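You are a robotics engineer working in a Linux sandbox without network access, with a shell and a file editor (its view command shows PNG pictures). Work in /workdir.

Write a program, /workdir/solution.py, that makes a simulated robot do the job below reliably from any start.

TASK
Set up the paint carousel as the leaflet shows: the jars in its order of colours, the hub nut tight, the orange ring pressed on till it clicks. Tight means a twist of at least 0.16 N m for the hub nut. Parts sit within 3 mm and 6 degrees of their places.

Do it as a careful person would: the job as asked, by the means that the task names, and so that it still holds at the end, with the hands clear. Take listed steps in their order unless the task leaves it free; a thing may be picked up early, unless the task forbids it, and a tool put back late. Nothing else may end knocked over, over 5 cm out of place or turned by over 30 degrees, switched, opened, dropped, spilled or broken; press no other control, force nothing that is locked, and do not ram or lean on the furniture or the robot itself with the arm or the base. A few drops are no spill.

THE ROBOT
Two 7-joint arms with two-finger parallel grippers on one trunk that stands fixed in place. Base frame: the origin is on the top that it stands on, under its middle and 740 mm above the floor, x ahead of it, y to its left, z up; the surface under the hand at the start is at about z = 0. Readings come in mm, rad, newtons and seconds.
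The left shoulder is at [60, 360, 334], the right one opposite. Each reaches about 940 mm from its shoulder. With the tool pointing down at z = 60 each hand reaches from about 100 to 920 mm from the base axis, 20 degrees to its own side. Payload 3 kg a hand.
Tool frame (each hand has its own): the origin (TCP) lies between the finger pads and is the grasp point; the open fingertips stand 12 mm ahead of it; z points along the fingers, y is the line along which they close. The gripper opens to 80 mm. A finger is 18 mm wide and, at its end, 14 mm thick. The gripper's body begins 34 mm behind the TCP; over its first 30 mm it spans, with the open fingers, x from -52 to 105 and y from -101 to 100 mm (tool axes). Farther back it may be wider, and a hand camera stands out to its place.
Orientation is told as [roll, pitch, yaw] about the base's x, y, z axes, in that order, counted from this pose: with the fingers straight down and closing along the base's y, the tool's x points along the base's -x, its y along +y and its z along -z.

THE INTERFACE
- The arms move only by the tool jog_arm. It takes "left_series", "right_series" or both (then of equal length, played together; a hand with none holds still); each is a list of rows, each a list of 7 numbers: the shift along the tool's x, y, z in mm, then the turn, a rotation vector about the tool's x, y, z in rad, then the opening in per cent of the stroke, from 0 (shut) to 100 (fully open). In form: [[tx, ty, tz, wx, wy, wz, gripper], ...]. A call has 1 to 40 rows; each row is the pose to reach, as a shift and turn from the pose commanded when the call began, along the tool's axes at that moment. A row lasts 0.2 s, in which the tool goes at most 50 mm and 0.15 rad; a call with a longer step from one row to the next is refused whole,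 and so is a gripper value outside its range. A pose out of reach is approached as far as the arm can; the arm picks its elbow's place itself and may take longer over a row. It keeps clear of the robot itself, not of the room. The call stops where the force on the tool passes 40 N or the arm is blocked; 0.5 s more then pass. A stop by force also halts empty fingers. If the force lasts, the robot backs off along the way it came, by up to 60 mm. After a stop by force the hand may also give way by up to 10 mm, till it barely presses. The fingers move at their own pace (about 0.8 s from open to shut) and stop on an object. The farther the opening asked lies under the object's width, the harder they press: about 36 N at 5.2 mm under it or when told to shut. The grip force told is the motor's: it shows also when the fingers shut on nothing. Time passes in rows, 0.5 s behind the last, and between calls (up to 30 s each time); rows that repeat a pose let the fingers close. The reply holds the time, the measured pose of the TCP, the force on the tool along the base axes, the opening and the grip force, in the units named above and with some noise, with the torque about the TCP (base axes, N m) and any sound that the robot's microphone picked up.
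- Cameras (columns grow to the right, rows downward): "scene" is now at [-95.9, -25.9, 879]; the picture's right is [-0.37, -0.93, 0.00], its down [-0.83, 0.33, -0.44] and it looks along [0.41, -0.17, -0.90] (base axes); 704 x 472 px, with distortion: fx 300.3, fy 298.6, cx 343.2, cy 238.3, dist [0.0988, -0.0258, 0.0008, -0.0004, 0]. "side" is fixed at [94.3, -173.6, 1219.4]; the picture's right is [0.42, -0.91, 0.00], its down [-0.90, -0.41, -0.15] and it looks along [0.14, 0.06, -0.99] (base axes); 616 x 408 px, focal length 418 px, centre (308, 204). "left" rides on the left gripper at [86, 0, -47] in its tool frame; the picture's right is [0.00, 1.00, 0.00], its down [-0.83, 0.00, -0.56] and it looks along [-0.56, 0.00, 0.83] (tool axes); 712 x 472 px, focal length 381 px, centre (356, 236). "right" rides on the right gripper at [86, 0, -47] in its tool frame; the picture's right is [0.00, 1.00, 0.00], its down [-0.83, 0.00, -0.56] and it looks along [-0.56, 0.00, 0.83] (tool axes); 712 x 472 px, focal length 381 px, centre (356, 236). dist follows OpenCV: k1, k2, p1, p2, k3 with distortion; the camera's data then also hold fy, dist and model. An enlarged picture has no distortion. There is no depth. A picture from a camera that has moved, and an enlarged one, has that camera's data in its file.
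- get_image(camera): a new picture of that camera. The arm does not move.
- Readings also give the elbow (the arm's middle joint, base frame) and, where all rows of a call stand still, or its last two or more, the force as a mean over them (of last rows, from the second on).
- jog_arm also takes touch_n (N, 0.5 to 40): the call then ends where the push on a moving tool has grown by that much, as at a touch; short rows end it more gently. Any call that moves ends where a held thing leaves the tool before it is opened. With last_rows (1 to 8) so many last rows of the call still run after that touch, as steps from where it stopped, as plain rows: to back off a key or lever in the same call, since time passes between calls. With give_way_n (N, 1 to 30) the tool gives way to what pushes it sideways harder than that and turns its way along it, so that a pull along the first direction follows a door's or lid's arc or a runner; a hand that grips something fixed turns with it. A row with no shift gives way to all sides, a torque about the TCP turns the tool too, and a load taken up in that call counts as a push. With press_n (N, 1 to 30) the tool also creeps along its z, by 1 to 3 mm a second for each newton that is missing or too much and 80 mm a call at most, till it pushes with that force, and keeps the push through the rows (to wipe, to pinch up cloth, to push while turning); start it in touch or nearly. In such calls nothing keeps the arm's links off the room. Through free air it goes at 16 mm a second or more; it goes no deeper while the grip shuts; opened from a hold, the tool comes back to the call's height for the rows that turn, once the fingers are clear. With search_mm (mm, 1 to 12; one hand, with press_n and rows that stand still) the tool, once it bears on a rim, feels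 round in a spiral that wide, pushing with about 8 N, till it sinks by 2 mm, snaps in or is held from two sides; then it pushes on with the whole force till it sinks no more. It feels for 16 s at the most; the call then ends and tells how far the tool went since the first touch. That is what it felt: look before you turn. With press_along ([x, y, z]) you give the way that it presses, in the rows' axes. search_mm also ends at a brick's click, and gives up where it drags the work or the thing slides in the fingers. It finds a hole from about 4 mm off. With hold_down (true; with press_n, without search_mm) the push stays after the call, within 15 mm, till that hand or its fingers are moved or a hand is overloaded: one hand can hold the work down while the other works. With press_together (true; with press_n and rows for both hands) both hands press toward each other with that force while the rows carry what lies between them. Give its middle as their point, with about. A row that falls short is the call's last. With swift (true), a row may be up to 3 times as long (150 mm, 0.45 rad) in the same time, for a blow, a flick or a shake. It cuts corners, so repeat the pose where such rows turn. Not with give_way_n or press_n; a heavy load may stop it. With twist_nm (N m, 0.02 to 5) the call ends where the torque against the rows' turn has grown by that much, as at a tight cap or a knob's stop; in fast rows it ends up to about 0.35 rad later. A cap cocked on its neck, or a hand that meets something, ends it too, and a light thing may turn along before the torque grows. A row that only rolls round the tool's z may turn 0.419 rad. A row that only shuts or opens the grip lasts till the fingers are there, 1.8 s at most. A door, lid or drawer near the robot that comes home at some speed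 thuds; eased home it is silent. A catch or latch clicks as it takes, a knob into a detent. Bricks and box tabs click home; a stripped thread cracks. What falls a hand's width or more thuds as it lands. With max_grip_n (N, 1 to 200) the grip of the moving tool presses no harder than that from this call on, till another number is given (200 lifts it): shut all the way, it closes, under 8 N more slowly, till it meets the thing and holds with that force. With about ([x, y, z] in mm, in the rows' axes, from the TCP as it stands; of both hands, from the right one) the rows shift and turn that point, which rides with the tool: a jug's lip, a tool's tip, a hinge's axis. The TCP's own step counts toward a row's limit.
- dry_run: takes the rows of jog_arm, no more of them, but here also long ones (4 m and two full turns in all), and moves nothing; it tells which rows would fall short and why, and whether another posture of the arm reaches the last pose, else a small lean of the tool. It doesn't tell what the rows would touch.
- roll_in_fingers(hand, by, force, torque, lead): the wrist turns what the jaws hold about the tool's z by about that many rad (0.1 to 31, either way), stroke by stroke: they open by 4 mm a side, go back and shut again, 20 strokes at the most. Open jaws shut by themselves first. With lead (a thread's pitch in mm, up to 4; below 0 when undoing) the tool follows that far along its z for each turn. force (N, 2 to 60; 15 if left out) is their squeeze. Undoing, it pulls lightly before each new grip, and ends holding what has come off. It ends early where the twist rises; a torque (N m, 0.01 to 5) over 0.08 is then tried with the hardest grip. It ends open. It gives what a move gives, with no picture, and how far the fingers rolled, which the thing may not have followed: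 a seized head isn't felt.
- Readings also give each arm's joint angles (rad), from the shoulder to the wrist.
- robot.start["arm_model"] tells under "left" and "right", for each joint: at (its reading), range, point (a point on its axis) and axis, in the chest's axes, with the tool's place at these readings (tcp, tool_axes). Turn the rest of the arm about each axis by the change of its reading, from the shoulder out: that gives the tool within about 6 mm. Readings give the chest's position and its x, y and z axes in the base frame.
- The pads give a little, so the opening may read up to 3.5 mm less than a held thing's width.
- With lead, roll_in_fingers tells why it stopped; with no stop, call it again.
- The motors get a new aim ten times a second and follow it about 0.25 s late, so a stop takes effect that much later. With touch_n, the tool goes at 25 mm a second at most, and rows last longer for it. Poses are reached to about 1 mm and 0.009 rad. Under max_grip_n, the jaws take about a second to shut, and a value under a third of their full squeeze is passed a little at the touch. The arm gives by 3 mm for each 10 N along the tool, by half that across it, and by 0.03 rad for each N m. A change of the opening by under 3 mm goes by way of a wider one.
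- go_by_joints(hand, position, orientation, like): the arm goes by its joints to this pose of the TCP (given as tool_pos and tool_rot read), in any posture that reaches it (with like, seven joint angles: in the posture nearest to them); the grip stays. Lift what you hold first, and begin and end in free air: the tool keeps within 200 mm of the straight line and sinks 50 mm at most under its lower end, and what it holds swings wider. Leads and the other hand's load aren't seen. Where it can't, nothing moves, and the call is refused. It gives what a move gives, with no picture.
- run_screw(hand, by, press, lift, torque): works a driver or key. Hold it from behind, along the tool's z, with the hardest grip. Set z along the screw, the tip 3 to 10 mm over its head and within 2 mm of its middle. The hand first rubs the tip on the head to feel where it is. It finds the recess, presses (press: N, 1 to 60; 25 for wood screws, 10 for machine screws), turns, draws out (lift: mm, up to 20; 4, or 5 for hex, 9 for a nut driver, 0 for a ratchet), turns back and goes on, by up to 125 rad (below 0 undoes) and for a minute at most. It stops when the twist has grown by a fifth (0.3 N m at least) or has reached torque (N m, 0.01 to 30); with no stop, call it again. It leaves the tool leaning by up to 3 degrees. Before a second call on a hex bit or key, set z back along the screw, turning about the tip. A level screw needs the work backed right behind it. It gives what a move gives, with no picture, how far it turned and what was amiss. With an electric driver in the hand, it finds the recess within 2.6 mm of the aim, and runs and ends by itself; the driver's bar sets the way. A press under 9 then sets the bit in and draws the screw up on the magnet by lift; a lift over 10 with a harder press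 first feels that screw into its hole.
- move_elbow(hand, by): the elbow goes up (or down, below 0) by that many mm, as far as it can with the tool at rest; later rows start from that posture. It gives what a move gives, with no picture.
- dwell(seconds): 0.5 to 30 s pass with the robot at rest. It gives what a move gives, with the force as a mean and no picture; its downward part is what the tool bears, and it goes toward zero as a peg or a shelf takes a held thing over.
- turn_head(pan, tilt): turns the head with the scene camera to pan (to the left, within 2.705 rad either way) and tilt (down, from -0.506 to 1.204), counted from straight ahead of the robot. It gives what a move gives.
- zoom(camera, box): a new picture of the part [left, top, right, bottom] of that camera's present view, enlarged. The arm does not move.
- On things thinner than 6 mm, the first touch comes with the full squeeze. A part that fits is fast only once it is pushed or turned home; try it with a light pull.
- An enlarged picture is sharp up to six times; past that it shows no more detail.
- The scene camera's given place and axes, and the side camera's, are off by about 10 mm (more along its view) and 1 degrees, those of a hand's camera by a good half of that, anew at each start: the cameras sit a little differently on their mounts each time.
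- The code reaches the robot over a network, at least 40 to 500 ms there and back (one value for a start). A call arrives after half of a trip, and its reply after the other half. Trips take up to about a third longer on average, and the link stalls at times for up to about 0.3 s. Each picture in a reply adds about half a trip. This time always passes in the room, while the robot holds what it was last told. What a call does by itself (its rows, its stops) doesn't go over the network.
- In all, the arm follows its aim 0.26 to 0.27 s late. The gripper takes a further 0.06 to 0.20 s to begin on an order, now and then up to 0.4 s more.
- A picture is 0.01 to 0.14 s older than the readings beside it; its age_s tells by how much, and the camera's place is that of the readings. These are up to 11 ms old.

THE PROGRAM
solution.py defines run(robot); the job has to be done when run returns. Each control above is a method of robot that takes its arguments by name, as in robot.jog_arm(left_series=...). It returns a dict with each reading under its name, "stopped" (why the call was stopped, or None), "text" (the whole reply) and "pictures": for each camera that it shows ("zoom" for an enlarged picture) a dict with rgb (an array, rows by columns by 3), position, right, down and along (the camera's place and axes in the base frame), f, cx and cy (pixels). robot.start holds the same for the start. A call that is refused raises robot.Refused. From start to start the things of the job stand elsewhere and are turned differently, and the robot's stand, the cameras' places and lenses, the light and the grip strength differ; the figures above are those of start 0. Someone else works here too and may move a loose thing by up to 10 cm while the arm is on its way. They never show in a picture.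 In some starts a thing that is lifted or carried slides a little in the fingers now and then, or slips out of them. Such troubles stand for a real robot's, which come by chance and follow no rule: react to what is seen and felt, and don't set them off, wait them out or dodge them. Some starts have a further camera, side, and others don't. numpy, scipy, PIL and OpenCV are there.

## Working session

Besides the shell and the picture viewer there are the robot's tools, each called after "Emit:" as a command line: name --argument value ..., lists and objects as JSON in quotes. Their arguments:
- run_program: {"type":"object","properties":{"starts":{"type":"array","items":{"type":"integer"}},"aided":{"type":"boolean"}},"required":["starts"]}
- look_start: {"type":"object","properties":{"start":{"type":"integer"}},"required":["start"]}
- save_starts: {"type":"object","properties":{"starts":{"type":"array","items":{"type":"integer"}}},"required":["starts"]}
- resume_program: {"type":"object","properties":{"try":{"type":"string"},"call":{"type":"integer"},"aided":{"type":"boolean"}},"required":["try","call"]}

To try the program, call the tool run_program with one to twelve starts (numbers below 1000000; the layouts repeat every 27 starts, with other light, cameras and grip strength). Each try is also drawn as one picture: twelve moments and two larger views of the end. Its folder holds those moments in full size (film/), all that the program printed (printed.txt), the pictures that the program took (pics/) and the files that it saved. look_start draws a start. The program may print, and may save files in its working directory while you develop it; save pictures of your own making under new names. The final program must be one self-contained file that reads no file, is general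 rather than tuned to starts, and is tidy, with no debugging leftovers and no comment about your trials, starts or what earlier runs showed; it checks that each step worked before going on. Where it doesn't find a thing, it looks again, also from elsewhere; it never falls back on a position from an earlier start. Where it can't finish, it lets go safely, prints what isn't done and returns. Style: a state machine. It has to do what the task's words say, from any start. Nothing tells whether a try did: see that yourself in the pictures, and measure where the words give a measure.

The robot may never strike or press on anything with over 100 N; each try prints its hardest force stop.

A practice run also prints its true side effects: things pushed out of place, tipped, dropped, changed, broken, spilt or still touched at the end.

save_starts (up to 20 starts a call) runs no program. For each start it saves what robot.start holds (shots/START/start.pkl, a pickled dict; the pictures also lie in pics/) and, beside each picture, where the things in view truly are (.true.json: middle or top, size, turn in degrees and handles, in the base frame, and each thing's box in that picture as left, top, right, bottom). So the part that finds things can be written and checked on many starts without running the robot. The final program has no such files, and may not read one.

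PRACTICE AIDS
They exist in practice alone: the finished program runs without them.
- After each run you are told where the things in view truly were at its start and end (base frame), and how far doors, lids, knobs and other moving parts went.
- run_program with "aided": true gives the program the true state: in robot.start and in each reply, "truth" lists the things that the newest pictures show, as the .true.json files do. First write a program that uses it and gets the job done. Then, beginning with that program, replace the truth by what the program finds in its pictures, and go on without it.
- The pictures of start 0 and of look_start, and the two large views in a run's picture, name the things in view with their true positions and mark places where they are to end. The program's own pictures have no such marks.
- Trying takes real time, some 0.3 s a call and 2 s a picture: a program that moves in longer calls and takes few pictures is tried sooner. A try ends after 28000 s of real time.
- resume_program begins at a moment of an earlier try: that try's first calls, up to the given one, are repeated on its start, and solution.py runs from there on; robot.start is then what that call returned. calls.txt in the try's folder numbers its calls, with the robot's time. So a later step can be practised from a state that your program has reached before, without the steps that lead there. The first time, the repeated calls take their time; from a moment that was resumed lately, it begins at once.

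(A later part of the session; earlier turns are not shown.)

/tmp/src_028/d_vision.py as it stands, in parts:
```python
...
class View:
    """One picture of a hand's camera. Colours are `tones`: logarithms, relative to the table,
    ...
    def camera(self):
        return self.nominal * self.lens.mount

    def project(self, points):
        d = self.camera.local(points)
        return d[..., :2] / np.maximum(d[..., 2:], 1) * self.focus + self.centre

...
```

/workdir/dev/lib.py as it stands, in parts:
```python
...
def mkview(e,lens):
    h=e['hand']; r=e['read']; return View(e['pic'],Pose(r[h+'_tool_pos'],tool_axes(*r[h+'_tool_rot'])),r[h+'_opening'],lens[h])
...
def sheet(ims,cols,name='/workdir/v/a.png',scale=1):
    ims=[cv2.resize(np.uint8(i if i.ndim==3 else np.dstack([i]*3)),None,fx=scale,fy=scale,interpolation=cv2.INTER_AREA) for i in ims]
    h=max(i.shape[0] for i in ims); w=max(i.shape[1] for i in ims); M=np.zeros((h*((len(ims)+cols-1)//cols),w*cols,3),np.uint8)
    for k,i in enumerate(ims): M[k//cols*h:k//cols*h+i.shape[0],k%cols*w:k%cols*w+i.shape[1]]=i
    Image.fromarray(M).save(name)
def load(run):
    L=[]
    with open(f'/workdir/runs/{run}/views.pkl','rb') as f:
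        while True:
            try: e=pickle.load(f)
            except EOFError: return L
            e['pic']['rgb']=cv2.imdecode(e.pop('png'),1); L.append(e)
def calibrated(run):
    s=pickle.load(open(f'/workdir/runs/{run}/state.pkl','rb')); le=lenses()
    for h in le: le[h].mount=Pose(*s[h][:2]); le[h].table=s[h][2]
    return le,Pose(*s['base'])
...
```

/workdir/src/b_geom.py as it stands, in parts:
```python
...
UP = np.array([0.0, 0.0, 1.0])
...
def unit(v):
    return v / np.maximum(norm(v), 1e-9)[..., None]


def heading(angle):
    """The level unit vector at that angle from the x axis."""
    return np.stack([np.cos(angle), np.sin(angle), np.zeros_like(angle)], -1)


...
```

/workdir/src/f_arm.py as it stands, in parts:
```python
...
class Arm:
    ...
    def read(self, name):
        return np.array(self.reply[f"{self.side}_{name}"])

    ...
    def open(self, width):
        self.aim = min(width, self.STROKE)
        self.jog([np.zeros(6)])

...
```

```bash
cd /workdir && cat /tmp/t10.py; cat dev/lib.py; cat /tmp/t15.py; python3 /tmp/t10.py 029_start28 16 18 20 38 27 29
```

```text
exec(open('/workdir/dev/lib.py').read())
run=sys.argv[1]; L=load(run); le,base=calibrated(run)
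print(' '.join('%d:%s/%s'%(i,e['tag'][:3],(e['name'] or '')[:3]) for i,e in enumerate(L)))
ims=[]
for i in map(int,sys.argv[2:]):
    e=L[i]; v=mkview(e,le); im=e['pic']['rgb'].copy(); cv2.putText(im,'%d %s %s'%(i,e['tag'],e['name']),(5,20),0,.6,(255,0,0),2); ims.append(im)
sheet(ims,3,scale=.8)
import os,sys,glob,pickle,time
os.environ['OMP_NUM_THREADS']='1'; os.environ['OPENBLAS_NUM_THREADS']='1'
for f in sorted(glob.glob('/workdir/src/*.py')): exec(compile(open(f).read(),f,'exec'))
from PIL import Image
np.set_printoptions(precision=2,suppress=True,linewidth=200)
def mkview(e,lens):
    h=e['hand']; r=e['read']; return View(e['pic'],Pose(r[h+'_tool_pos'],tool_axes(*r[h+'_tool_rot'])),r[h+'_opening'],lens[h])
def lenses(): return {'left':Lens(),'right':Lens()}
def draw(v,bodies,k=1,blockers=()):
    im=cv2.resize(np.uint8(v.image),None,fx=k,fy=k,interpolation=cv2.INTER_CUBIC)
    for b in bodies:
        P,_=b.shape.edges(b.pose.local(v.camera.p)); P=b.pose.world(P); P=P[v.shows(P,blockers)] if len(P) else P
        for u in v.project(P): cv2.circle(im,tuple(np.round((u+.5)*k-.5).astype(int)),1,(0,255,0),-1)
    return im
def sheet(ims,cols,name='/workdir/v/a.png',scale=1):
    ims=[cv2.resize(np.uint8(i if i.ndim==3 else np.dstack([i]*3)),None,fx=scale,fy=scale,interpolation=cv2.INTER_AREA) for i in ims]
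    h=max(i.shape[0] for i in ims); w=max(i.shape[1] for i in ims); M=np.zeros((h*((len(ims)+cols-1)//cols),w*cols,3),np.uint8)
    for k,i in enumerate(ims): M[k//cols*h:k//cols*h+i.shape[0],k%cols*w:k%cols*w+i.shape[1]]=i
    Image.fromarray(M).save(name)
def load(run):
    L=[]
    with open(f'/workdir/runs/{run}/views.pkl','rb') as f:
        while True:
            try: e=pickle.load(f)
            except EOFError: return L
            e['pic']['rgb']=cv2.imdecode(e.pop('png'),1); L.append(e)
def calibrated(run):
    s=pickle.load(open(f'/workdir/runs/{run}/state.pkl','rb')); le=lenses()
    for h in le: le[h].mount=Pose(*s[h][:2]); le[h].table=s[h][2]
    return le,Pose(*s['base'])
TN={'thrust bearing':'bearing','rinse cup':'cup','brush scrubber':'scrubber','hub nut':'nut','blotting block':'sponge','splash ring':'ring'}
def truths(e):
    return {TN.get(t['name'],t['name'].split()[0]):t for t in e['truth'] or []}
def tpose(t,n):
    yaw=np.radians(t['yaw'])-(np.pi/2 if n=='turntable' else 0)
    return Pose(np.array(t['centre'])-SHAPES[n].height/2*UP,spun(yaw))
exec(open('/workdir/dev/lib.py').read())
# crops around true part: run idx:name
ims=[]
for a in sys.argv[1:]:
    run,i,n=a.split(':'); 
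    if run not in globals().setdefault('C',{}): C[run]=(load(run),calibrated(run))
    L,(le,base)=C[run]; e=L[int(i)]; v=mkview(e,le); T=truths(e)
    p=np.array(T[n]['centre'],float) if n in T else v.tool.world([0,0,70.])
    u=v.project(p); s=int(50/v.scale(p))
    c=cv2.getRectSubPix(e['pic']['rgb'],(2*s,2*s),tuple(map(float,u))); c=cv2.resize(c,(380,380),interpolation=cv2.INTER_CUBIC)
    cv2.putText(c,'%s %s'%(i,n),(5,20),0,.6,(255,0,0),2); ims.append(c)
sheet(ims,4)
0:sur/ 1:sur/ 2:sur/ 3:sur/ 4:cal/ 5:cal/ 6:cal/ 7:cal/ 8:cal/ 9:cal/ 10:app/whi 11:gra/whi 12:ali/whi 13:sea/whi 14:sea/whi 15:sea/whi 16:sea/whi 17:sea/whi 18:sea/whi 19:sea/whi 20:sea/whi 21:app/whi 22:gra/whi 23:ali/whi 24:sea/whi 25:sea/whi 26:sea/whi 27:sea/whi 28:sea/whi 29:sea/whi 30:sea/whi 31:sea/whi 32:app/whi 33:gra/whi 34:ali/whi 35:sea/whi 36:sea/whi 37:sea/whi 38:sea/whi 39:sea/whi 40:sea/whi 41:sea/whi 42:sea/whi 43:app/whi 44:gra/whi 45:ali/whi 46:sea/whi 47:sea/whi 48:sea/whi 49:sea/whi 50:sea/whi 51:sea/whi 52:sea/whi 53:sea/whi 54:app/whi 55:gra/whi 56:ali/whi 57:sea/whi 58:sea/whi 59:sea/whi 60:sea/whi 61:sea/whi 62:sea/whi 63:sea/whi 64:sea/whi 65:app/rin 66:gra/rin 67:ali/rin 68:sea/rin 69:sea/rin 70:sea/rin 71:sea/rin 72:sea/rin 73:sea/rin 74:sea/rin 75:sea/rin 76:app/rin 77:gra/rin 78:ali/rin 79:sea/rin 80:sea/rin 81:sea/rin 82:sea/rin 83:sea/rin 84:sea/rin 85:sea/rin 86:sea/rin 87:app/rin 88:gra/rin 89:ali/rin 90:sea/rin 91:sea/rin 92:sea/rin 93:sea/rin 94:sea/rin 95:sea/rin 96:sea/rin 97:sea/rin 98:app/rin 99:gra/rin 100:ali/rin 101:sea/rin 102:sea/rin 103:sea/rin 104:sea/rin 105:sea/rin 106:sea/rin 107:sea/rin 108:sea/rin
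```

View /workdir/v/a.png

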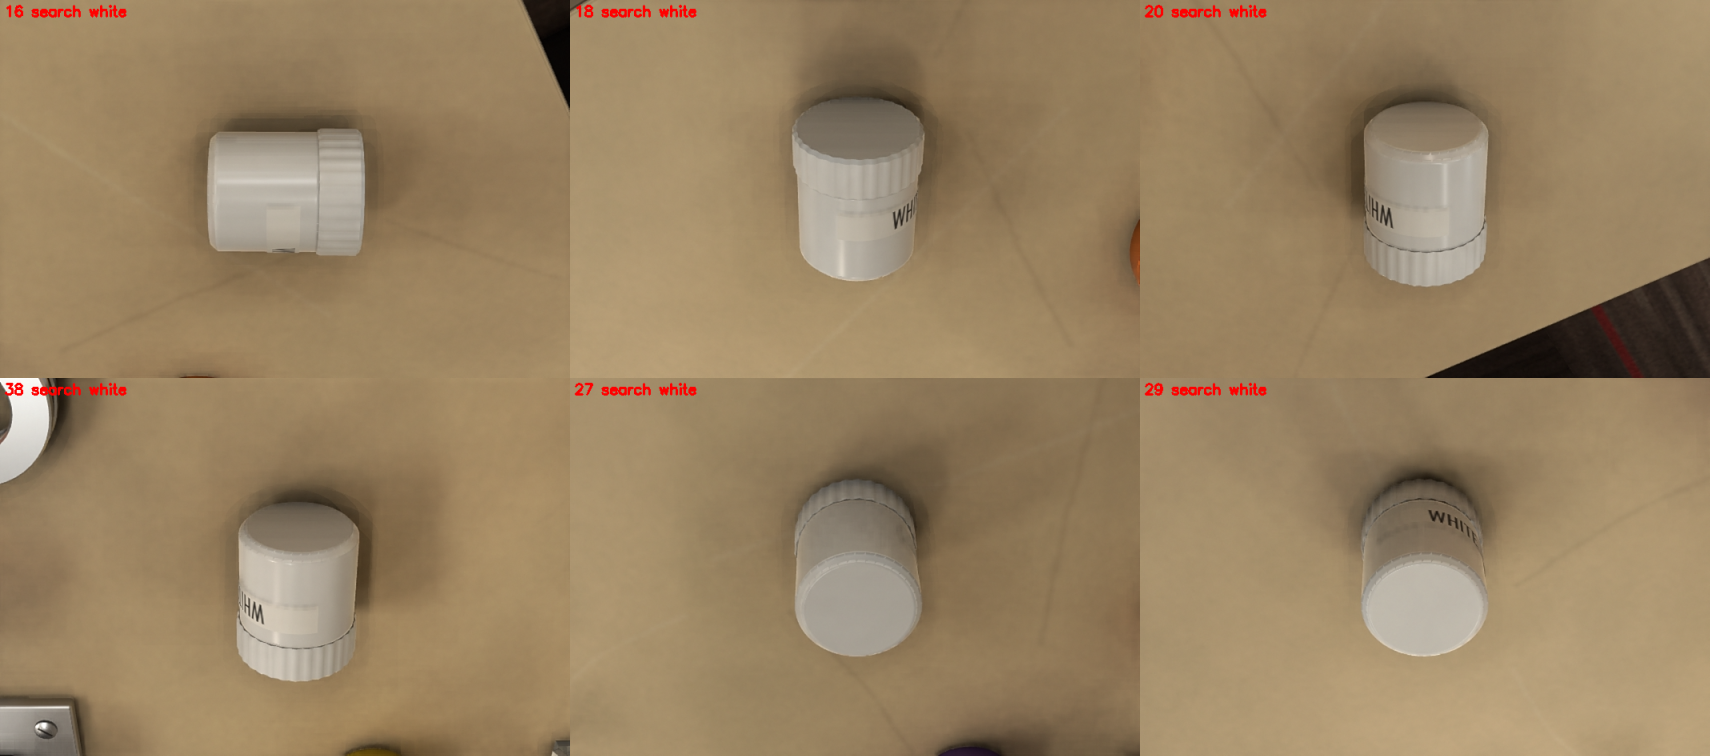

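```bash
cd /workdir && python3 /tmp/t10.py 029_start28 70 72 74 81 83 85 92 94 103 >/dev/null; cut -c1-200 runs/029_start28/log.txt | sed -n '/^PLAN ring/,$p' | grep -E 'examine|best|CHOOSE|offers.*\(|slid|held|TROU'
```

```text
   offers -0.15 aside [('left', 18, 7.8), ('right', 18, 12.4)]
   held [ 2.17  0.   16.06] seen [ 2.17 -0.   16.04] (0.532258064516129, 124)
   slid [-2.1  -0.    1.59] 0.012 q 0.60 0.75
   examine [(3.14, 0.0, 0.08, 0.54), (0.0, 0.0, 0.0, 0.45), (1.57, 0.0, -0.52, 0.18), (1.57, 0.0, -0.27, 0.2), (1.57, 0.0, 2.66, 0.2)]
   best [514.74 406.41   7.  ] [ 0.  0. -1.] q 0.54 share 0.71
CHOOSE ring 3.14
   offers -0.48 aside [('left', 23, 6.2), ('right', 11, 8.9)]
   held [ 1.21 -0.    2.07] seen [1.21 0.   2.24] (0.7327586206896551, 116)
   slid [-1.76  0.    1.36] 0.002 q 0.71 0.85
   examine [(3.14, 0.0, -0.01, 0.48), (0.0, 0.0, 0.0, 0.39), (1.57, 0.0, -0.53, 0.2), (1.57, 0.0, 2.59, 0.2), (1.57, 0.0, -0.28, 0.21)]
   best [579.49 379.4    7.  ] [ 0. -0. -1.] q 0.48 share 0.70
CHOOSE ring 3.14
   offers -0.48 aside [('left', 22, 8.1), ('right', 9, 11.9)]
   held [0.99 0.   3.65] seen [0.99 0.   3.57] (0.6052631578947368, 114)
   slid [-2.37 -0.01  1.98] 0.001 q 0.72 0.80
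   examine [(1.57, 0.0, 2.09, 0.74), (1.57, 0.0, -1.05, 0.61), (1.57, 0.0, -0.82, 0.3), (1.57, 0.0, -1.27, 0.3), (1.57, 0.0, 2.35, 0.29)]
   best [401.7  440.67  30.  ] [-0.5   0.87  0.  ] q 0.74 share 1.00
   examine [(1.57, 0.0, 2.09, 0.69), (1.57, 0.0, -1.05, 0.58), (1.57, 0.0, -1.29, 0.26), (1.57, 0.0, -0.76, 0.27), (1.57, 0.0, 1.87, 0.25)]
   best [401.37 441.69  30.  ] [-0.5   0.87  0.  ] q 0.69 share 0.99
CHOOSE ring 1.57
   offers 1.1 aside [('left', 1, 9.7)]
   held [ 7.52 -0.   12.75] seen [ 7.52 -0.   12.72] (0.7117117117117117, 111)
   slid [-1.41  0.    0.82] 0.007 q 0.68 0.76
   examine [(0.0, 0.0, 0.0, 0.55), (3.14, 0.0, 0.01, 0.29), (1.57, 0.0, -0.48, 0.17), (1.57, 0.0, 1.05, 0.17), (1.57, 0.0, 1.27, 0.16)]
   best [578.67 380.95   7.  ] [0. 0. 1.] q 0.55 share 0.85
CHOOSE ring 0.0
```

View /workdir/v/a.png

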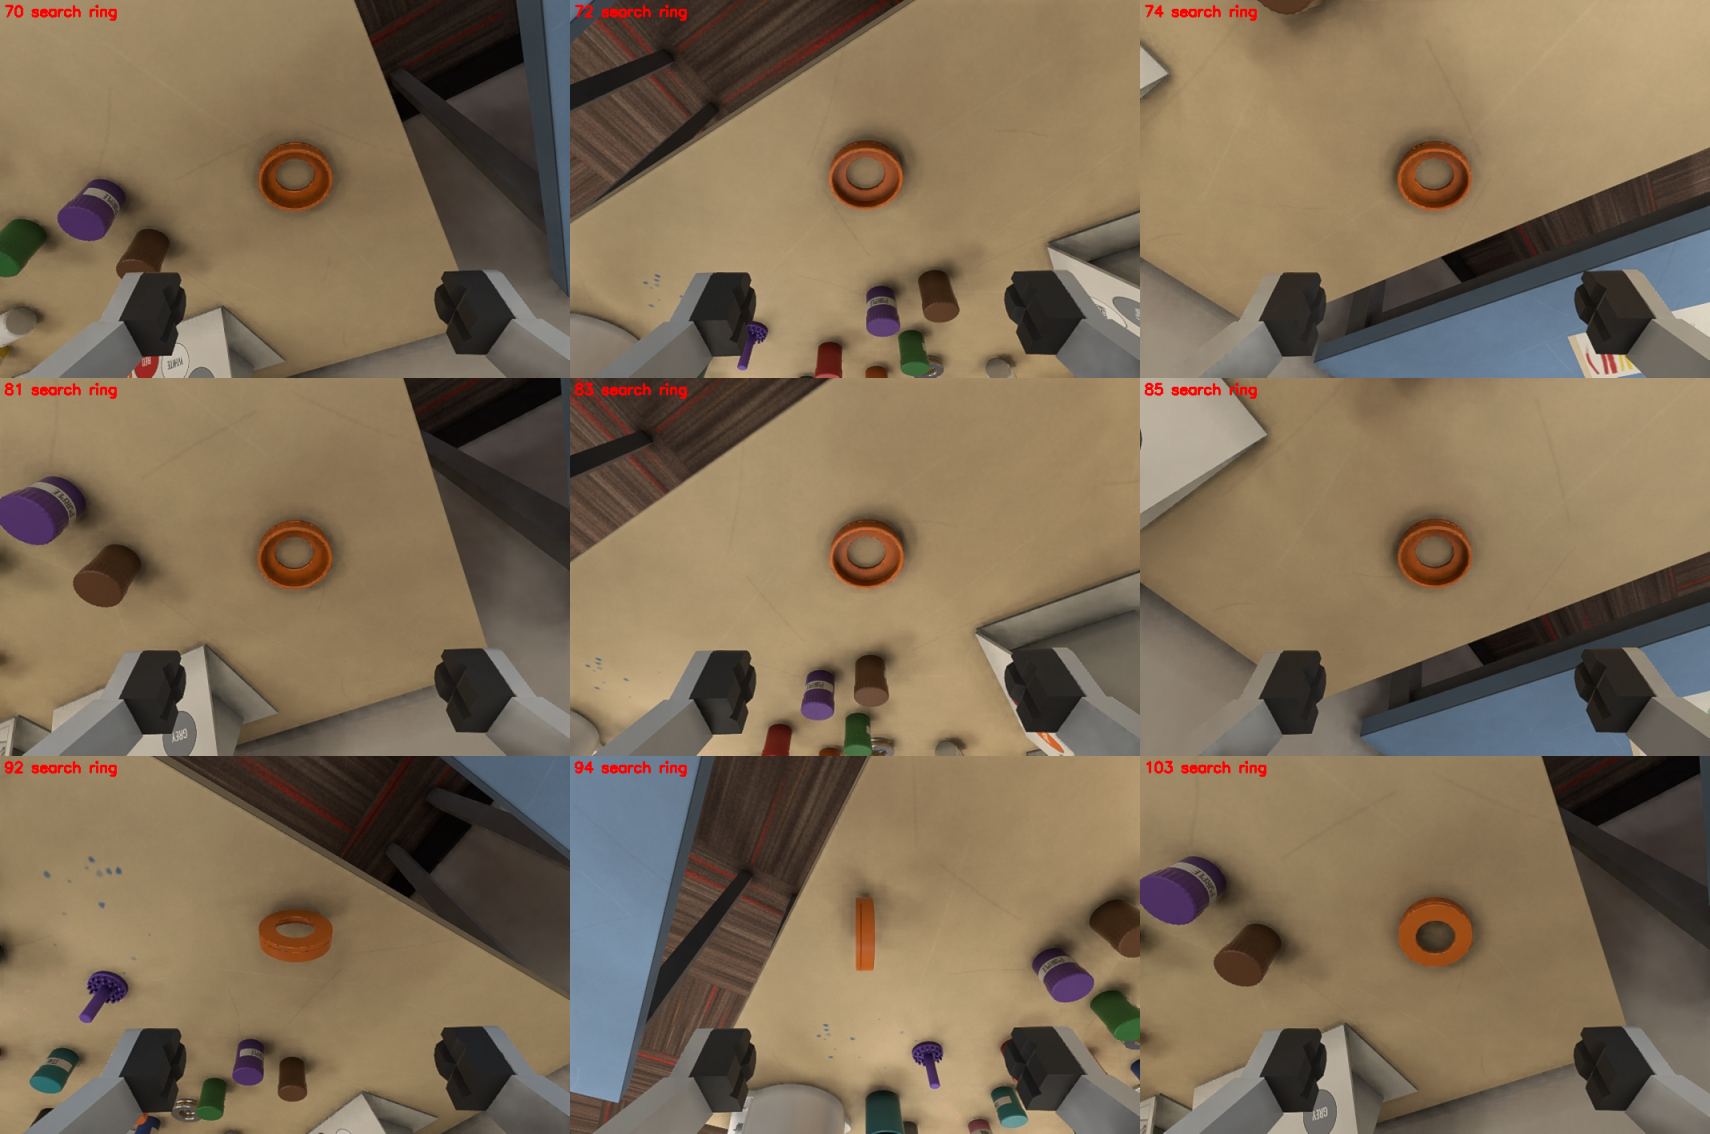

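```bash
cd /workdir && for s in 29 31; do echo == $s; cut -c1-190 runs/029_start$s/log.txt | sed -n '/^CHOOSE/,$p' | grep -E 'examine|best|CHOOSE|offers.*\(|slid|TROU|pic .*' | awk '/pic/{last=$0; next} {if ($0 ~ /examine/) print last; print}' | cut -c1-150 | head -90; done
```

```text
== 29
CHOOSE None None
   offers -0.3 aside [('left', 24, 7.9), ('right', 24, 7.9)]
   slid [-0.18 -0.    0.62] 0.005 q 0.74 0.68
    pic 14 left ('TRUE', [450.0, 490.0, 13.0], 89.0, 108, 'in tool', [-116.7, -5.3, 233.7])
   examine [(1.97, 0.0, 1.08, 0.7), (1.97, 0.0, 1.28, 0.43), (1.97, 0.0, 0.82, 0.34), (1.97, 0.0, 2.66, 0.22), (1.97, 0.0, 1.52, 0.26)]
   best [450.53 490.61  14.86] [ 0.43  0.81 -0.39] q 0.70 share 0.96
    pic 20 left ('TRUE', [450.0, 490.0, 13.0], 89.0, 108, 'in tool', [-58.0, -0.1, 165.6])
   examine [(1.97, 0.0, 1.09, 0.4), (1.97, 0.0, 1.21, 0.32), (1.97, 0.0, 0.84, 0.24), (1.97, 0.0, -2.36, 0.22), (1.97, 0.0, 1.53, 0.25)]
   best [450.7  491.24  14.86] [ 0.43  0.82 -0.39] q 0.40 share 0.96
CHOOSE scrubber 1.97
   offers -0.48 aside [('left', 1, 10.0)]
   slid [ 1.33 -0.    0.61] 0.031 q 0.71 0.80
    pic 31 left ('TRUE', [439.0, 540.0, 24.0], 49.0, 0, 'in tool', [-56.0, 0.2, 164.1])
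   examine [(0.0, 0.0, 0.0, 0.77), (1.97, 0.0, -0.03, 0.24), (1.97, 0.0, 1.55, 0.21), (1.97, 0.0, -1.55, 0.2), (1.97, 0.0, -2.1, 0.14)]
   best [439.4  540.33  24.  ] [0. 0. 1.] q 0.77 share 0.99
CHOOSE scrubber 0.0
   offers -0.15 aside [('left', 19, 8.0), ('right', 19, 7.8)]
   slid [ 1.11  0.   -1.51] 0.025 q 0.61 0.75
    pic 36 left ('TRUE', [561.0, 551.0, 26.0], 179.0, 89, 'in tool', [-111.2, 3.8, 229.5])
   examine [(1.57, 0.0, 1.56, 0.67), (1.57, 0.0, -1.53, 0.46), (1.57, 0.0, -3.13, 0.25), (1.57, 0.0, 1.77, 0.33), (1.57, 0.0, 1.42, 0.35)]
   best [561.93 552.88  26.29] [0.01 1.   0.  ] q 0.67 share 0.96
    pic 42 left ('TRUE', [561.0, 551.0, 26.0], 179.0, 89, 'in tool', [-59.7, 0.5, 164.1])
   examine [(1.57, 0.0, 1.57, 0.63), (1.57, 0.0, -1.59, 0.42), (1.57, 0.0, -1.51, 0.41), (1.57, 0.0, -1.68, 0.36), (1.57, 0.0, 1.52, 0.51)]
   best [561.47 551.59  26.29] [0. 1. 0.] q 0.63 share 0.98
CHOOSE cup 1.57
CHOOSE cup 1.57
   offers -0.48 aside [('left', 1, 8.8)]
   slid [-0.53  0.    1.3 ] 0.019 q 0.67 0.67
    pic 53 left ('TRUE', [339.0, 540.0, 28.0], -13.0, 0, 'in tool', [-57.5, 1.0, 164.0])
   examine [(0.0, 0.0, 0.0, 0.73), (3.14, 0.0, 0.49, 0.51), (1.57, 0.0, 1.82, 0.25), (1.57, 0.0, -1.06, 0.23), (1.57, 0.0, 2.13, 0.2)]
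   best [339.77 540.11  28.  ] [0. 0. 1.] q 0.73 share 0.92
CHOOSE cup 0.0
   offers -0.3 aside [('left', 1, 10.8), ('right', 1, 10.6)]
  TROUBLE it is no longer where it was
    pic 62 left
   examine [(0.0, 0.0, 0.0, 0.56), (0.0, 0.0, 0.0, 0.56), (0.0, 0.0, 0.0, 0.55), (0.0, 0.0, 0.0, 0.56), (0.0, 0.0, 0.0, 0.53), (0.04, 0.0, 2.5, 0.5), 
   best [222.53 -55.28  13.  ] [0. 0. 1.] q 0.56 share 0.94
CHOOSE sponge 0.0
== 31
CHOOSE None None
   offers -0.3 aside [('left', 17, 9.0), ('right', 20, 9.1)]
  TROUBLE it is no longer where it was
    pic 18 left ('TRUE', [429.0, 336.0, 21.0], 18.0, 0, 'in tool', [-57.2, -1.2, 163.6])
   examine [(0.0, 0.0, 0.0, 0.65), (3.14, 0.0, -0.01, 0.37), (1.57, 0.0, 1.9, 0.19), (1.57, 0.0, -0.94, 0.23), (1.57, 0.0, 0.29, 0.17)]
   best [428.69 335.53  21.  ] [0. 0. 1.] q 0.65 share 0.58
CHOOSE black 0.0
CHOOSE black 0.0
   offers 0.9 aside [('left', 2, 12.6), ('right', 2, 11.3)]
   slid [-1.9  -0.    3.23] 0.045 q 0.47 0.68
    pic 29 right
   examine [(1.57, 0.0, 2.07, 0.49), (1.57, 0.0, -1.07, 0.64), (0.0, 0.0, 0.0, 0.27), (1.57, 0.0, -1.07, 0.62), (1.57, 0.0, -1.04, 0.63)]
   best [ 582.81 -404.44   16.  ] [ 0.48 -0.88  0.  ] q 0.64 share 0.99
CHOOSE nut 1.57
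CHOOSE nut 1.57
   offers -0.48 aside [('right', 1, 8.6)]
   slid [-2.52 -0.    1.45] 0.009 q 0.54 0.82
    pic 40 right
   examine [(0.0, 0.0, 0.0, 0.75), (3.14, 0.0, 0.07, 0.21), (1.57, 0.0, 2.65, 0.22), (1.57, 0.0, -0.53, 0.22), (1.57, 0.0, 2.79, 0.18)]
   best [ 561.64 -462.82    9.  ] [0. 0. 1.] q 0.75 share 1.00
CHOOSE nut 0.0
   offers -0.3 aside [('left', 21, 8.0), ('right', 17, 8.4)]
   slid [-1.2   0.    1.05] 0.002 q 0.76 0.80
    pic 45 right ('TRUE', [481.0, -546.0, 24.0], 31.0, 90, 'in tool', [-105.3, -1.1, 224.4])
   examine [(1.57, 0.0, -3.03, 0.14), (1.57, 0.0, 0.08, 0.15), (1.57, 0.0, -1.75, 0.08), (1.57, 0.0, 1.41, 0.12), (1.57, 0.0, -1.58, 0.09), (0.87, 0.0
   best [ 623.41 -300.99   19.55] [0.03 0.88 0.48] q 0.29 share 0.99
    pic 45 right ('TRUE', [481.0, -546.0, 24.0], 31.0, 90, 'in tool', [-105.3, -1.1, 224.4])
   examine [(0.0, 0.0, 0.0, 0.09), (1.57, 0.0, 2.74, 0.12), (1.57, 0.0, -0.42, 0.08), (1.57, 0.0, -0.42, 0.12), (1.57, 0.0, 2.81, 0.12)]
   best [ 807.57 -537.03   24.  ] [-0.92  0.39  0.  ] q 0.12 share 0.62
    pic 45 right ('TRUE', [481.0, -546.0, 24.0], 31.0, 90, 'in tool', [-105.3, -1.1, 224.4])
   examine [(1.57, 0.0, -0.39, 0.09), (1.57, 0.0, 2.75, 0.08), (1.57, 0.0, -0.32, 0.09), (1.57, 0.0, 2.77, 0.09), (1.57, 0.0, -3.06, 0.05)]
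   best [ 768.49 -519.92   24.  ] [ 0.95 -0.32  0.  ] q 0.09 share 0.01
    pic 45 right ('TRUE', [481.0, -546.0, 24.0], 31.0, 90, 'in tool', [-105.3, -1.1, 224.4])
   examine [(1.57, 0.0, 1.57, 0.18), (1.57, 0.0, -1.57, 0.21), (1.57, 0.0, 0.01, 0.07), (1.57, 0.0, 3.09, 0.09), (1.57, 0.0, -1.52, 0.18)]
   best [ 607.38 -603.63   24.  ] [-0. -1.  0.] q 0.21 share 0.96
    pic 49 right ('TRUE', [481.0, -546.0, 24.0], 31.0, 90, 'in tool', [-147.0, -296.1, 352.9])
   examine [(1.57, 0.0, 0.79, 0.26), (1.57, 0.0, -2.36, 0.24), (1.57, 0.0, 2.68, 0.22), (1.57, 0.0, -0.46, 0.2), (1.57, 0.0, 2.73, 0.3)]
   best [618.4  160.13  24.  ] [-0.92  0.4   0.  ] q 0.30 share 0.72
    pic 53 left ('TRUE', [481.0, -546.0, 24.0], 31.0, 90, 'in tool', [414.0, -543.7, 164.0])
   examine [(1.57, 0.0, -2.82, 0.15), (1.57, 0.0, 0.32, 0.12), (1.57, 0.0, -2.58, 0.15), (1.57, 0.0, 0.56, 0.14), (1.57, 0.0, 0.74, 0.15), (0.96, -0.1
   best [599.97 144.58  24.33] [-0.03 -0.82  0.57] q 0.29 share 0.11
    pic 53 left ('TRUE', [481.0, -546.0, 24.0], 31.0, 90, 'in tool', [414.0, -543.7, 164.0])
   examine [(1.57, 0.0, -3.13, 0.1), (1.57, 0.0, 0.03, 0.11), (1.57, 0.0, -2.23, 0.05), (1.57, 0.0, 1.36, 0.06), (1.57, 0.0, -3.14, 0.09)]
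   best [551.1  655.13  24.  ] [1.   0.03 0.  ] q 0.11 share 0.00
    pic 53 left ('TRUE', [481.0, -546.0, 24.0], 31.0, 90, 'in tool', [414.0, -543.7, 164.0])
   examine [(0.0, 0.0, 0.0, 0.28), (1.57, 0.0, 2.97, 0.22), (1.57, 0.0, -0.16, 0.22), (1.57, 0.0, 2.9, 0.2), (1.57, 0.0, -0.18, 0.25)]
   best [ 852.27 -360.4     6.  ] [0. 0. 1.] q 0.28 share 0.96
    pic 53 left ('TRUE', [481.0, -546.0, 24.0], 31.0, 90, 'in tool', [414.0, -543.7, 164.0])
   examine [(1.57, 0.0, 1.54, 0.16), (1.57, 0.0, -1.59, 0.2), (1.57, 0.0, -0.27, 0.12), (1.57, 0.0, 2.85, 0.12), (1.57, 0.0, -3.07, 0.21)]
   best [608.77 712.18  24.  ] [-1.   -0.07  0.  ] q 0.21 share 0.98
    pic 54 left ('TRUE', [481.0, -546.0, 24.0], 31.0, 90, 'in tool', [525.4, -830.4, 733.6])
   examine [(1.57, 0.0, -2.17, 0.46), (1.57, 0.0, 0.97, 0.52), (1.57, 0.0, 0.97, 0.54), (1.57, 0.0, -2.18, 0.53), (1.57, 0.0, -1.56, 0.23)]
   best [ 97.72 756.11  24.  ] [0.57 0.82 0.  ] q 0.54 share 1.00
    pic 60 left ('TRUE', [481.0, -546.0, 24.0], 31.0, 90, 'in tool', [923.0, 939.0, 161.9])
   examine [(1.57, 0.0, 3.11, 0.18), (1.57, 0.0, -0.03, 0.18), (1.57, 0.0, -2.17, 0.21), (1.57, 0.0, 0.97, 0.22), (1.57, 0.0, -2.91, 0.14)]
   best [111.57 760.26  24.  ] [0.57 0.82 0.  ] q 0.22 share 0.81
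    pic 60 left ('TRUE', [481.0, -546.0, 24.0], 31.0, 90, 'in tool', [923.0, 939.0, 161.9])
   examine [(1.57, 0.0, 2.09, 0.44), (1.57, 0.0, -1.05, 0.47), (1.57, 0.0, -1.15, 0.66), (1.57, 0.0, 2.0, 0.66), (1.57, 0.0, 2.34, 0.21)]
   best [567.41 721.08  24.  ] [-0.41  0.91  0.  ] q 0.66 share 0.63
    pic 66 left ('TRUE', [481.0, -546.0, 24.0], 31.0, 90, 'in tool', [-1324.9, -91.0, 158.4])
   examine [(1.57, 0.0, 0.05, 0.09), (1.57, 0.0, -3.09, 0.08), (1.57, 0.0, 2.91, 0.12), (1.57, 0.0, -0.24, 0.11), (0.0, 0.0, 0.0, 0.1)]
   best [549.38 725.79  24.  ] [-0.97  0.23  0.  ] q 0.12 share 0.67
    pic 66 left ('TRUE', [481.0, -546.0, 24.0], 31.0, 90, 'in tool', [-1324.9, -91.0, 158.4])
   examine [(1.57, 0.0, 2.1, 0.49), (1.57, 0.0, -1.04, 0.57), (1.57, 0.0, -1.32, 0.27), (1.57, 0.0, 1.82, 0.24), (1.57, 0.0, 1.6, 0.21)]
   best [507.37 703.36  24.  ] [ 0.51 -0.86  0.  ] q 0.57 share 0.65
    pic 72 left ('TRUE', [481.0, -546.0, 24.0], 31.0, 90, 'in tool', [1192.5, 28.5, 159.6])
   examine [(1.57, 0.0, 1.54, 0.2), (1.57, 0.0, -1.6, 0.22), (1.57, 0.0, 2.91, 0.11), (1.57, 0.0, -0.22, 0.12), (1.57, 0.0, -3.12, 0.18)]
   best [499.61 694.65  24.  ] [-0.03 -1.    0.  ] q 0.22 share 0.02
    pic 72 left ('TRUE', [481.0, -546.0, 24.0], 31.0, 90, 'in tool', [1192.5, 28.5, 159.6])
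   examine [(0.0, 0.0, 0.0, 0.22), (1.57, 0.0, 2.27, 0.36), (1.57, 0.0, -0.85, 0.46), (1.57, 0.0, -2.18, 0.09), (1.57, 0.0, 0.92, 0.04), (1.08, 0.0, -
   best [576.74 572.26 -30.88] [0.03 0.76 0.64] q 0.77 share 0.11
    pic 73 left ('TRUE', [481.0, -546.0, 24.0], 31.0, 90, 'in tool', [-757.2, -52.0, -58.2])
   examine [(1.57, 0.0, -1.03, 0.15), (1.57, 0.0, 2.12, 0.16), (1.57, 0.0, 1.33, 0.23), (1.57, 0.0, -1.81, 0.23), (1.57, 0.0, 1.83, 0.16), (1.4, -0.0,
   best [737.81 294.42  24.  ] [0.24 0.97 0.  ] q 0.23 share 0.90
    pic 73 left ('TRUE', [481.0, -546.0, 24.0], 31.0, 90, 'in tool', [-757.2, -52.0, -58.2])
   examine [(1.57, 0.0, -1.84, 0.62), (1.57, 0.0, 1.29, 0.59), (1.57, 0.0, 1.49, 0.26), (1.57, 0.0, -1.64, 0.26), (0.0, 0.0, 0.0, 0.22), (1.74, -0.0, 
   best [721.36  79.67  24.  ] [-0.27 -0.96  0.  ] q 0.62 share 0.99
    pic 73 left ('TRUE', [481.0, -546.0, 24.0], 31.0, 90, 'in tool', [-757.2, -52.0, -58.2])
   examine [(1.57, 0.0, 2.96, 0.11), (1.57, 0.0, -0.14, 0.1), (0.0, 0.0, 0.0, 0.11), (1.57, 0.0, -0.59, 0.16), (1.57, 0.0, 2.7, 0.12)]
   best [837.79  79.33  24.  ] [ 0.83 -0.55  0.  ] q 0.16 share 0.98
    pic 73 left ('TRUE', [481.0, -546.0, 24.0], 31.0, 90, 'in tool', [-757.2, -52.0, -58.2])
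   examine [(0.0, 0.0, 0.0, 0.11), (1.57, 0.0, -1.39, 0.2), (1.57, 0.0, 1.7, 0.19), (1.57, 0.0, -1.96, 0.16), (1.57, 0.0, 1.19, 0.12), (1.04, 0.0, -0.
   best [780.41  75.94  24.  ] [ 0.18 -0.98  0.  ] q 0.20 share 0.41
    pic 74 right ('TRUE', [481.0, -546.0, 24.0], 31.0, 90, 'in tool', [198.2, -26.2, 466.6])
   examine [(0.0, 0.0, 0.0, 0.77), (1.57, 0.0, 1.12, 0.23), (1.57, 0.0, -2.08, 0.29), (1.57, 0.0, -1.57, 0.34), (1.57, 0.0, 1.57, 0.31), (0.81, 0.1, 0
   best [336.55 -92.65   6.  ] [0. 0. 1.] q 0.77 share 0.96
    pic 80 right ('TRUE', [481.0, -546.0, 24.0], 31.0, 90, 'in tool', [84.0, 453.6, 146.3])
   examine [(0.0, 0.0, 0.0, 0.34), (1.57, 0.0, 0.51, 0.26), (1.57, 0.0, -2.62, 0.23), (1.57, 0.0, -2.94, 0.25), (1.57, 0.0, 0.2, 0.25), (0.52, 0.0, 1.
   best [334.31 -92.21   5.32] [0.02 0.36 0.93] q 0.76 share 0.99
CHOOSE bearing 0.37
```

```bash
cd /workdir && cat > /tmp/t20.py <<'E'
exec(open('/workdir/dev/lib.py').read())
# profile of a lying part: run idx cx cy cz bearing lean H
run,i=sys.argv[1],int(sys.argv[2]); c=np.array(list(map(float,sys.argv[3:6]))); b,lean,H=map(float,sys.argv[6:9])
L=load(run); le,base=calibrated(run); ims=[]
for k in range(3):
    v=mkview(L[i+2*k],le); ax=np.sin(lean)*heading(np.array(b))+np.cos(lean)*UP
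    side=unit(np.cross(ax,v.camera.p-c))
    z,r=np.meshgrid(np.arange(-6,H+6,.1),np.arange(-32,32,.1))
    P=c+(z[...,None]-H/2)*ax+r[...,None]*side
    im=np.uint8(np.clip(View.read(np.float32(L[i+2*k]['pic']['rgb']),v.project(P)),0,255)).copy()
    for t in range(0,int(H)+1,5): cv2.line(im,((t+6)*10,0),((t+6)*10,640),(0,0,255),1) if t%10==0 else cv2.line(im,((t+6)*10,0),((t+6)*10,40),(0,0,255),1)
    for t in range(-30,31,5): cv2.line(im,(0,320+t*10),(im.shape[1] if t%10==0 else 40,320+t*10),(255,0,0),1)
    ims.append(im)
sheet(ims,3)
E
python3 /tmp/t20.py 029_start28 16 440.8 420.2 17.2 1.05 1.535 42; grep -n -B3 -A3 "no longer" runs/029_start{29,31}/log.txt | cut -c1-200 | grep -E "pic|recog"; grep -E "^   parts" runs/029_start{29,31}/log.txt | cut -c1-600 | awk 'NR==1 || /start31/' | head -2
```

```text
runs/029_start29/log.txt-263-    pic 54 left
runs/029_start29/log.txt-264-   recognise sponge [233.05  -6.94   0.  ] [ 7.81 -3.73  0.  ] 0.129 q 0.20 n 86 [ 0.    0.01 -0.02] 2.5955215
runs/029_start31/log.txt-45-    pic 10 left ('TRUE', [428.0, 336.0, 21.0], 18.0, 0, 'in tool', [86.7, 33.3, 49.0])
runs/029_start31/log.txt-46-   recognise black [323.94 330.23   0.  ] [-14.34 -13.75   0.  ] 0.000 q 0.10 n 105 [ 0.07 -0.02  0.04] 7.126136
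runs/029_start29/log.txt:   parts {'bearing': [147.0, -18.0], 'nut': [434.0, 211.0], 'red': [334.0, 315.0], 'orange': [511.0, -171.0], 'yellow': [195.0, -120.0], 'green': [79.0, 98.0], 'teal': [362.0, 393.0], 'blue': [325.0, 165.0], 'purple': [534.0, 432.0], 'pink': [143.0, 266.0], 'brown': [537.0, 164.0], 'black': [445.0, 331.0], 'grey': [148.0, 62.0], 'white': [229.0, 242.0], 'sponge': [225.0, -3.0], 'cup': [542.0, 63.0], 'scrubber': [394.0, 143.0], 'ring': [527.0, 260.0]}
runs/029_start31/log.txt:   parts {'bearing': [167.0, -116.0], 'nut': [237.0, 234.0], 'red': [517.0, 147.0], 'orange': [227.0, 114.0], 'yellow': [65.0, 222.0], 'green': [481.0, 411.0], 'teal': [544.0, 577.0], 'blue': [346.0, 465.0], 'purple': [300.0, 281.0], 'pink': [406.0, 409.0], 'brown': [395.0, 231.0], 'black': [338.0, 344.0], 'grey': [568.0, 425.0], 'white': [643.0, 186.0], 'sponge': [502.0, 267.0], 'cup': [492.0, -28.0], 'scrubber': [236.0, 443.0], 'ring': [257.0, 558.0]}
```

View /workdir/v/a.png

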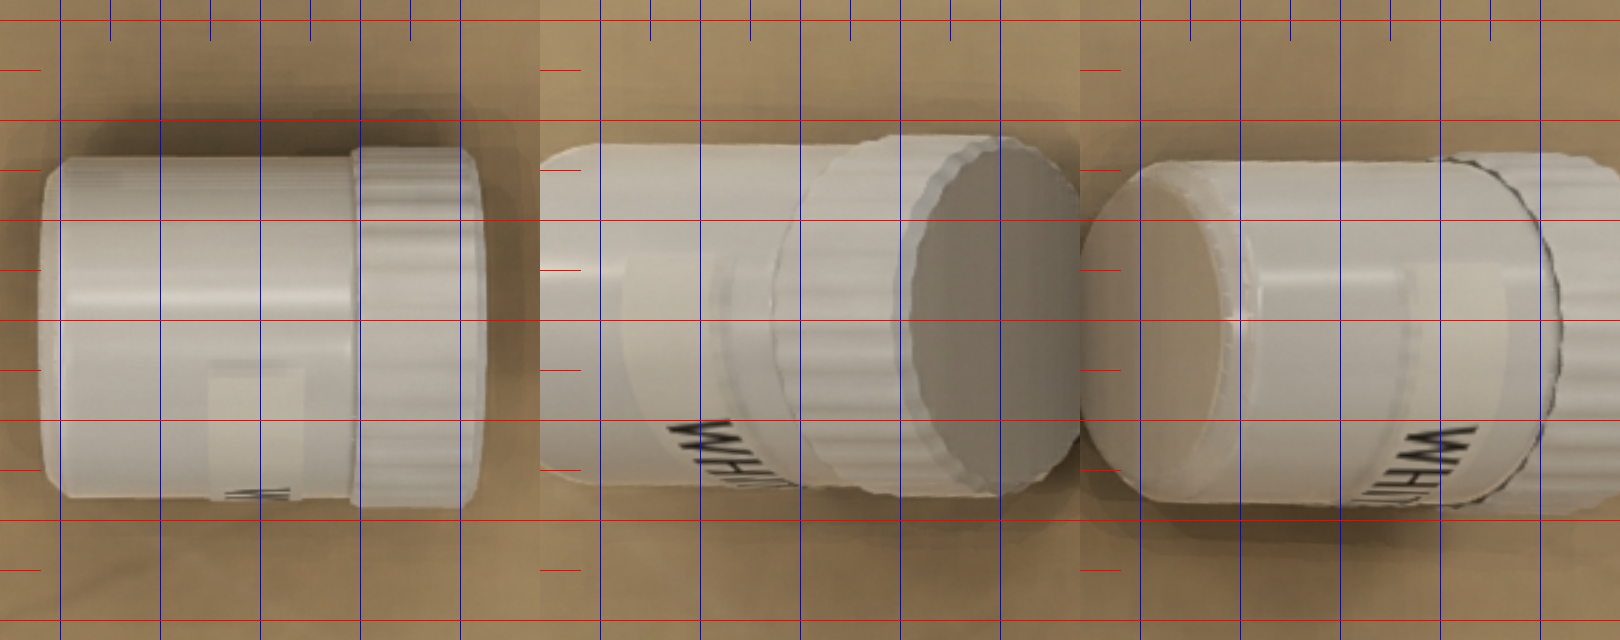

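```bash
cd /workdir && python3 /tmp/t20.py 029_start29 16 450.3 490.5 13 1.09 1.885 48 && cp v/a.png v/b.png && python3 /tmp/t20.py 029_start29 38 561.4 551.4 26 1.57 1.55 56 && python3 -c "
from PIL import Image
a=Image.open('v/a.png');b=Image.open('v/b.png');M=Image.new('RGB',(max(a.width,b.width),1280));M.paste(b,(0,0));M.paste(a,(0,640));M.resize((M.width*3//4,960)).save('v/a.png')"
```

```text
(no output)
```

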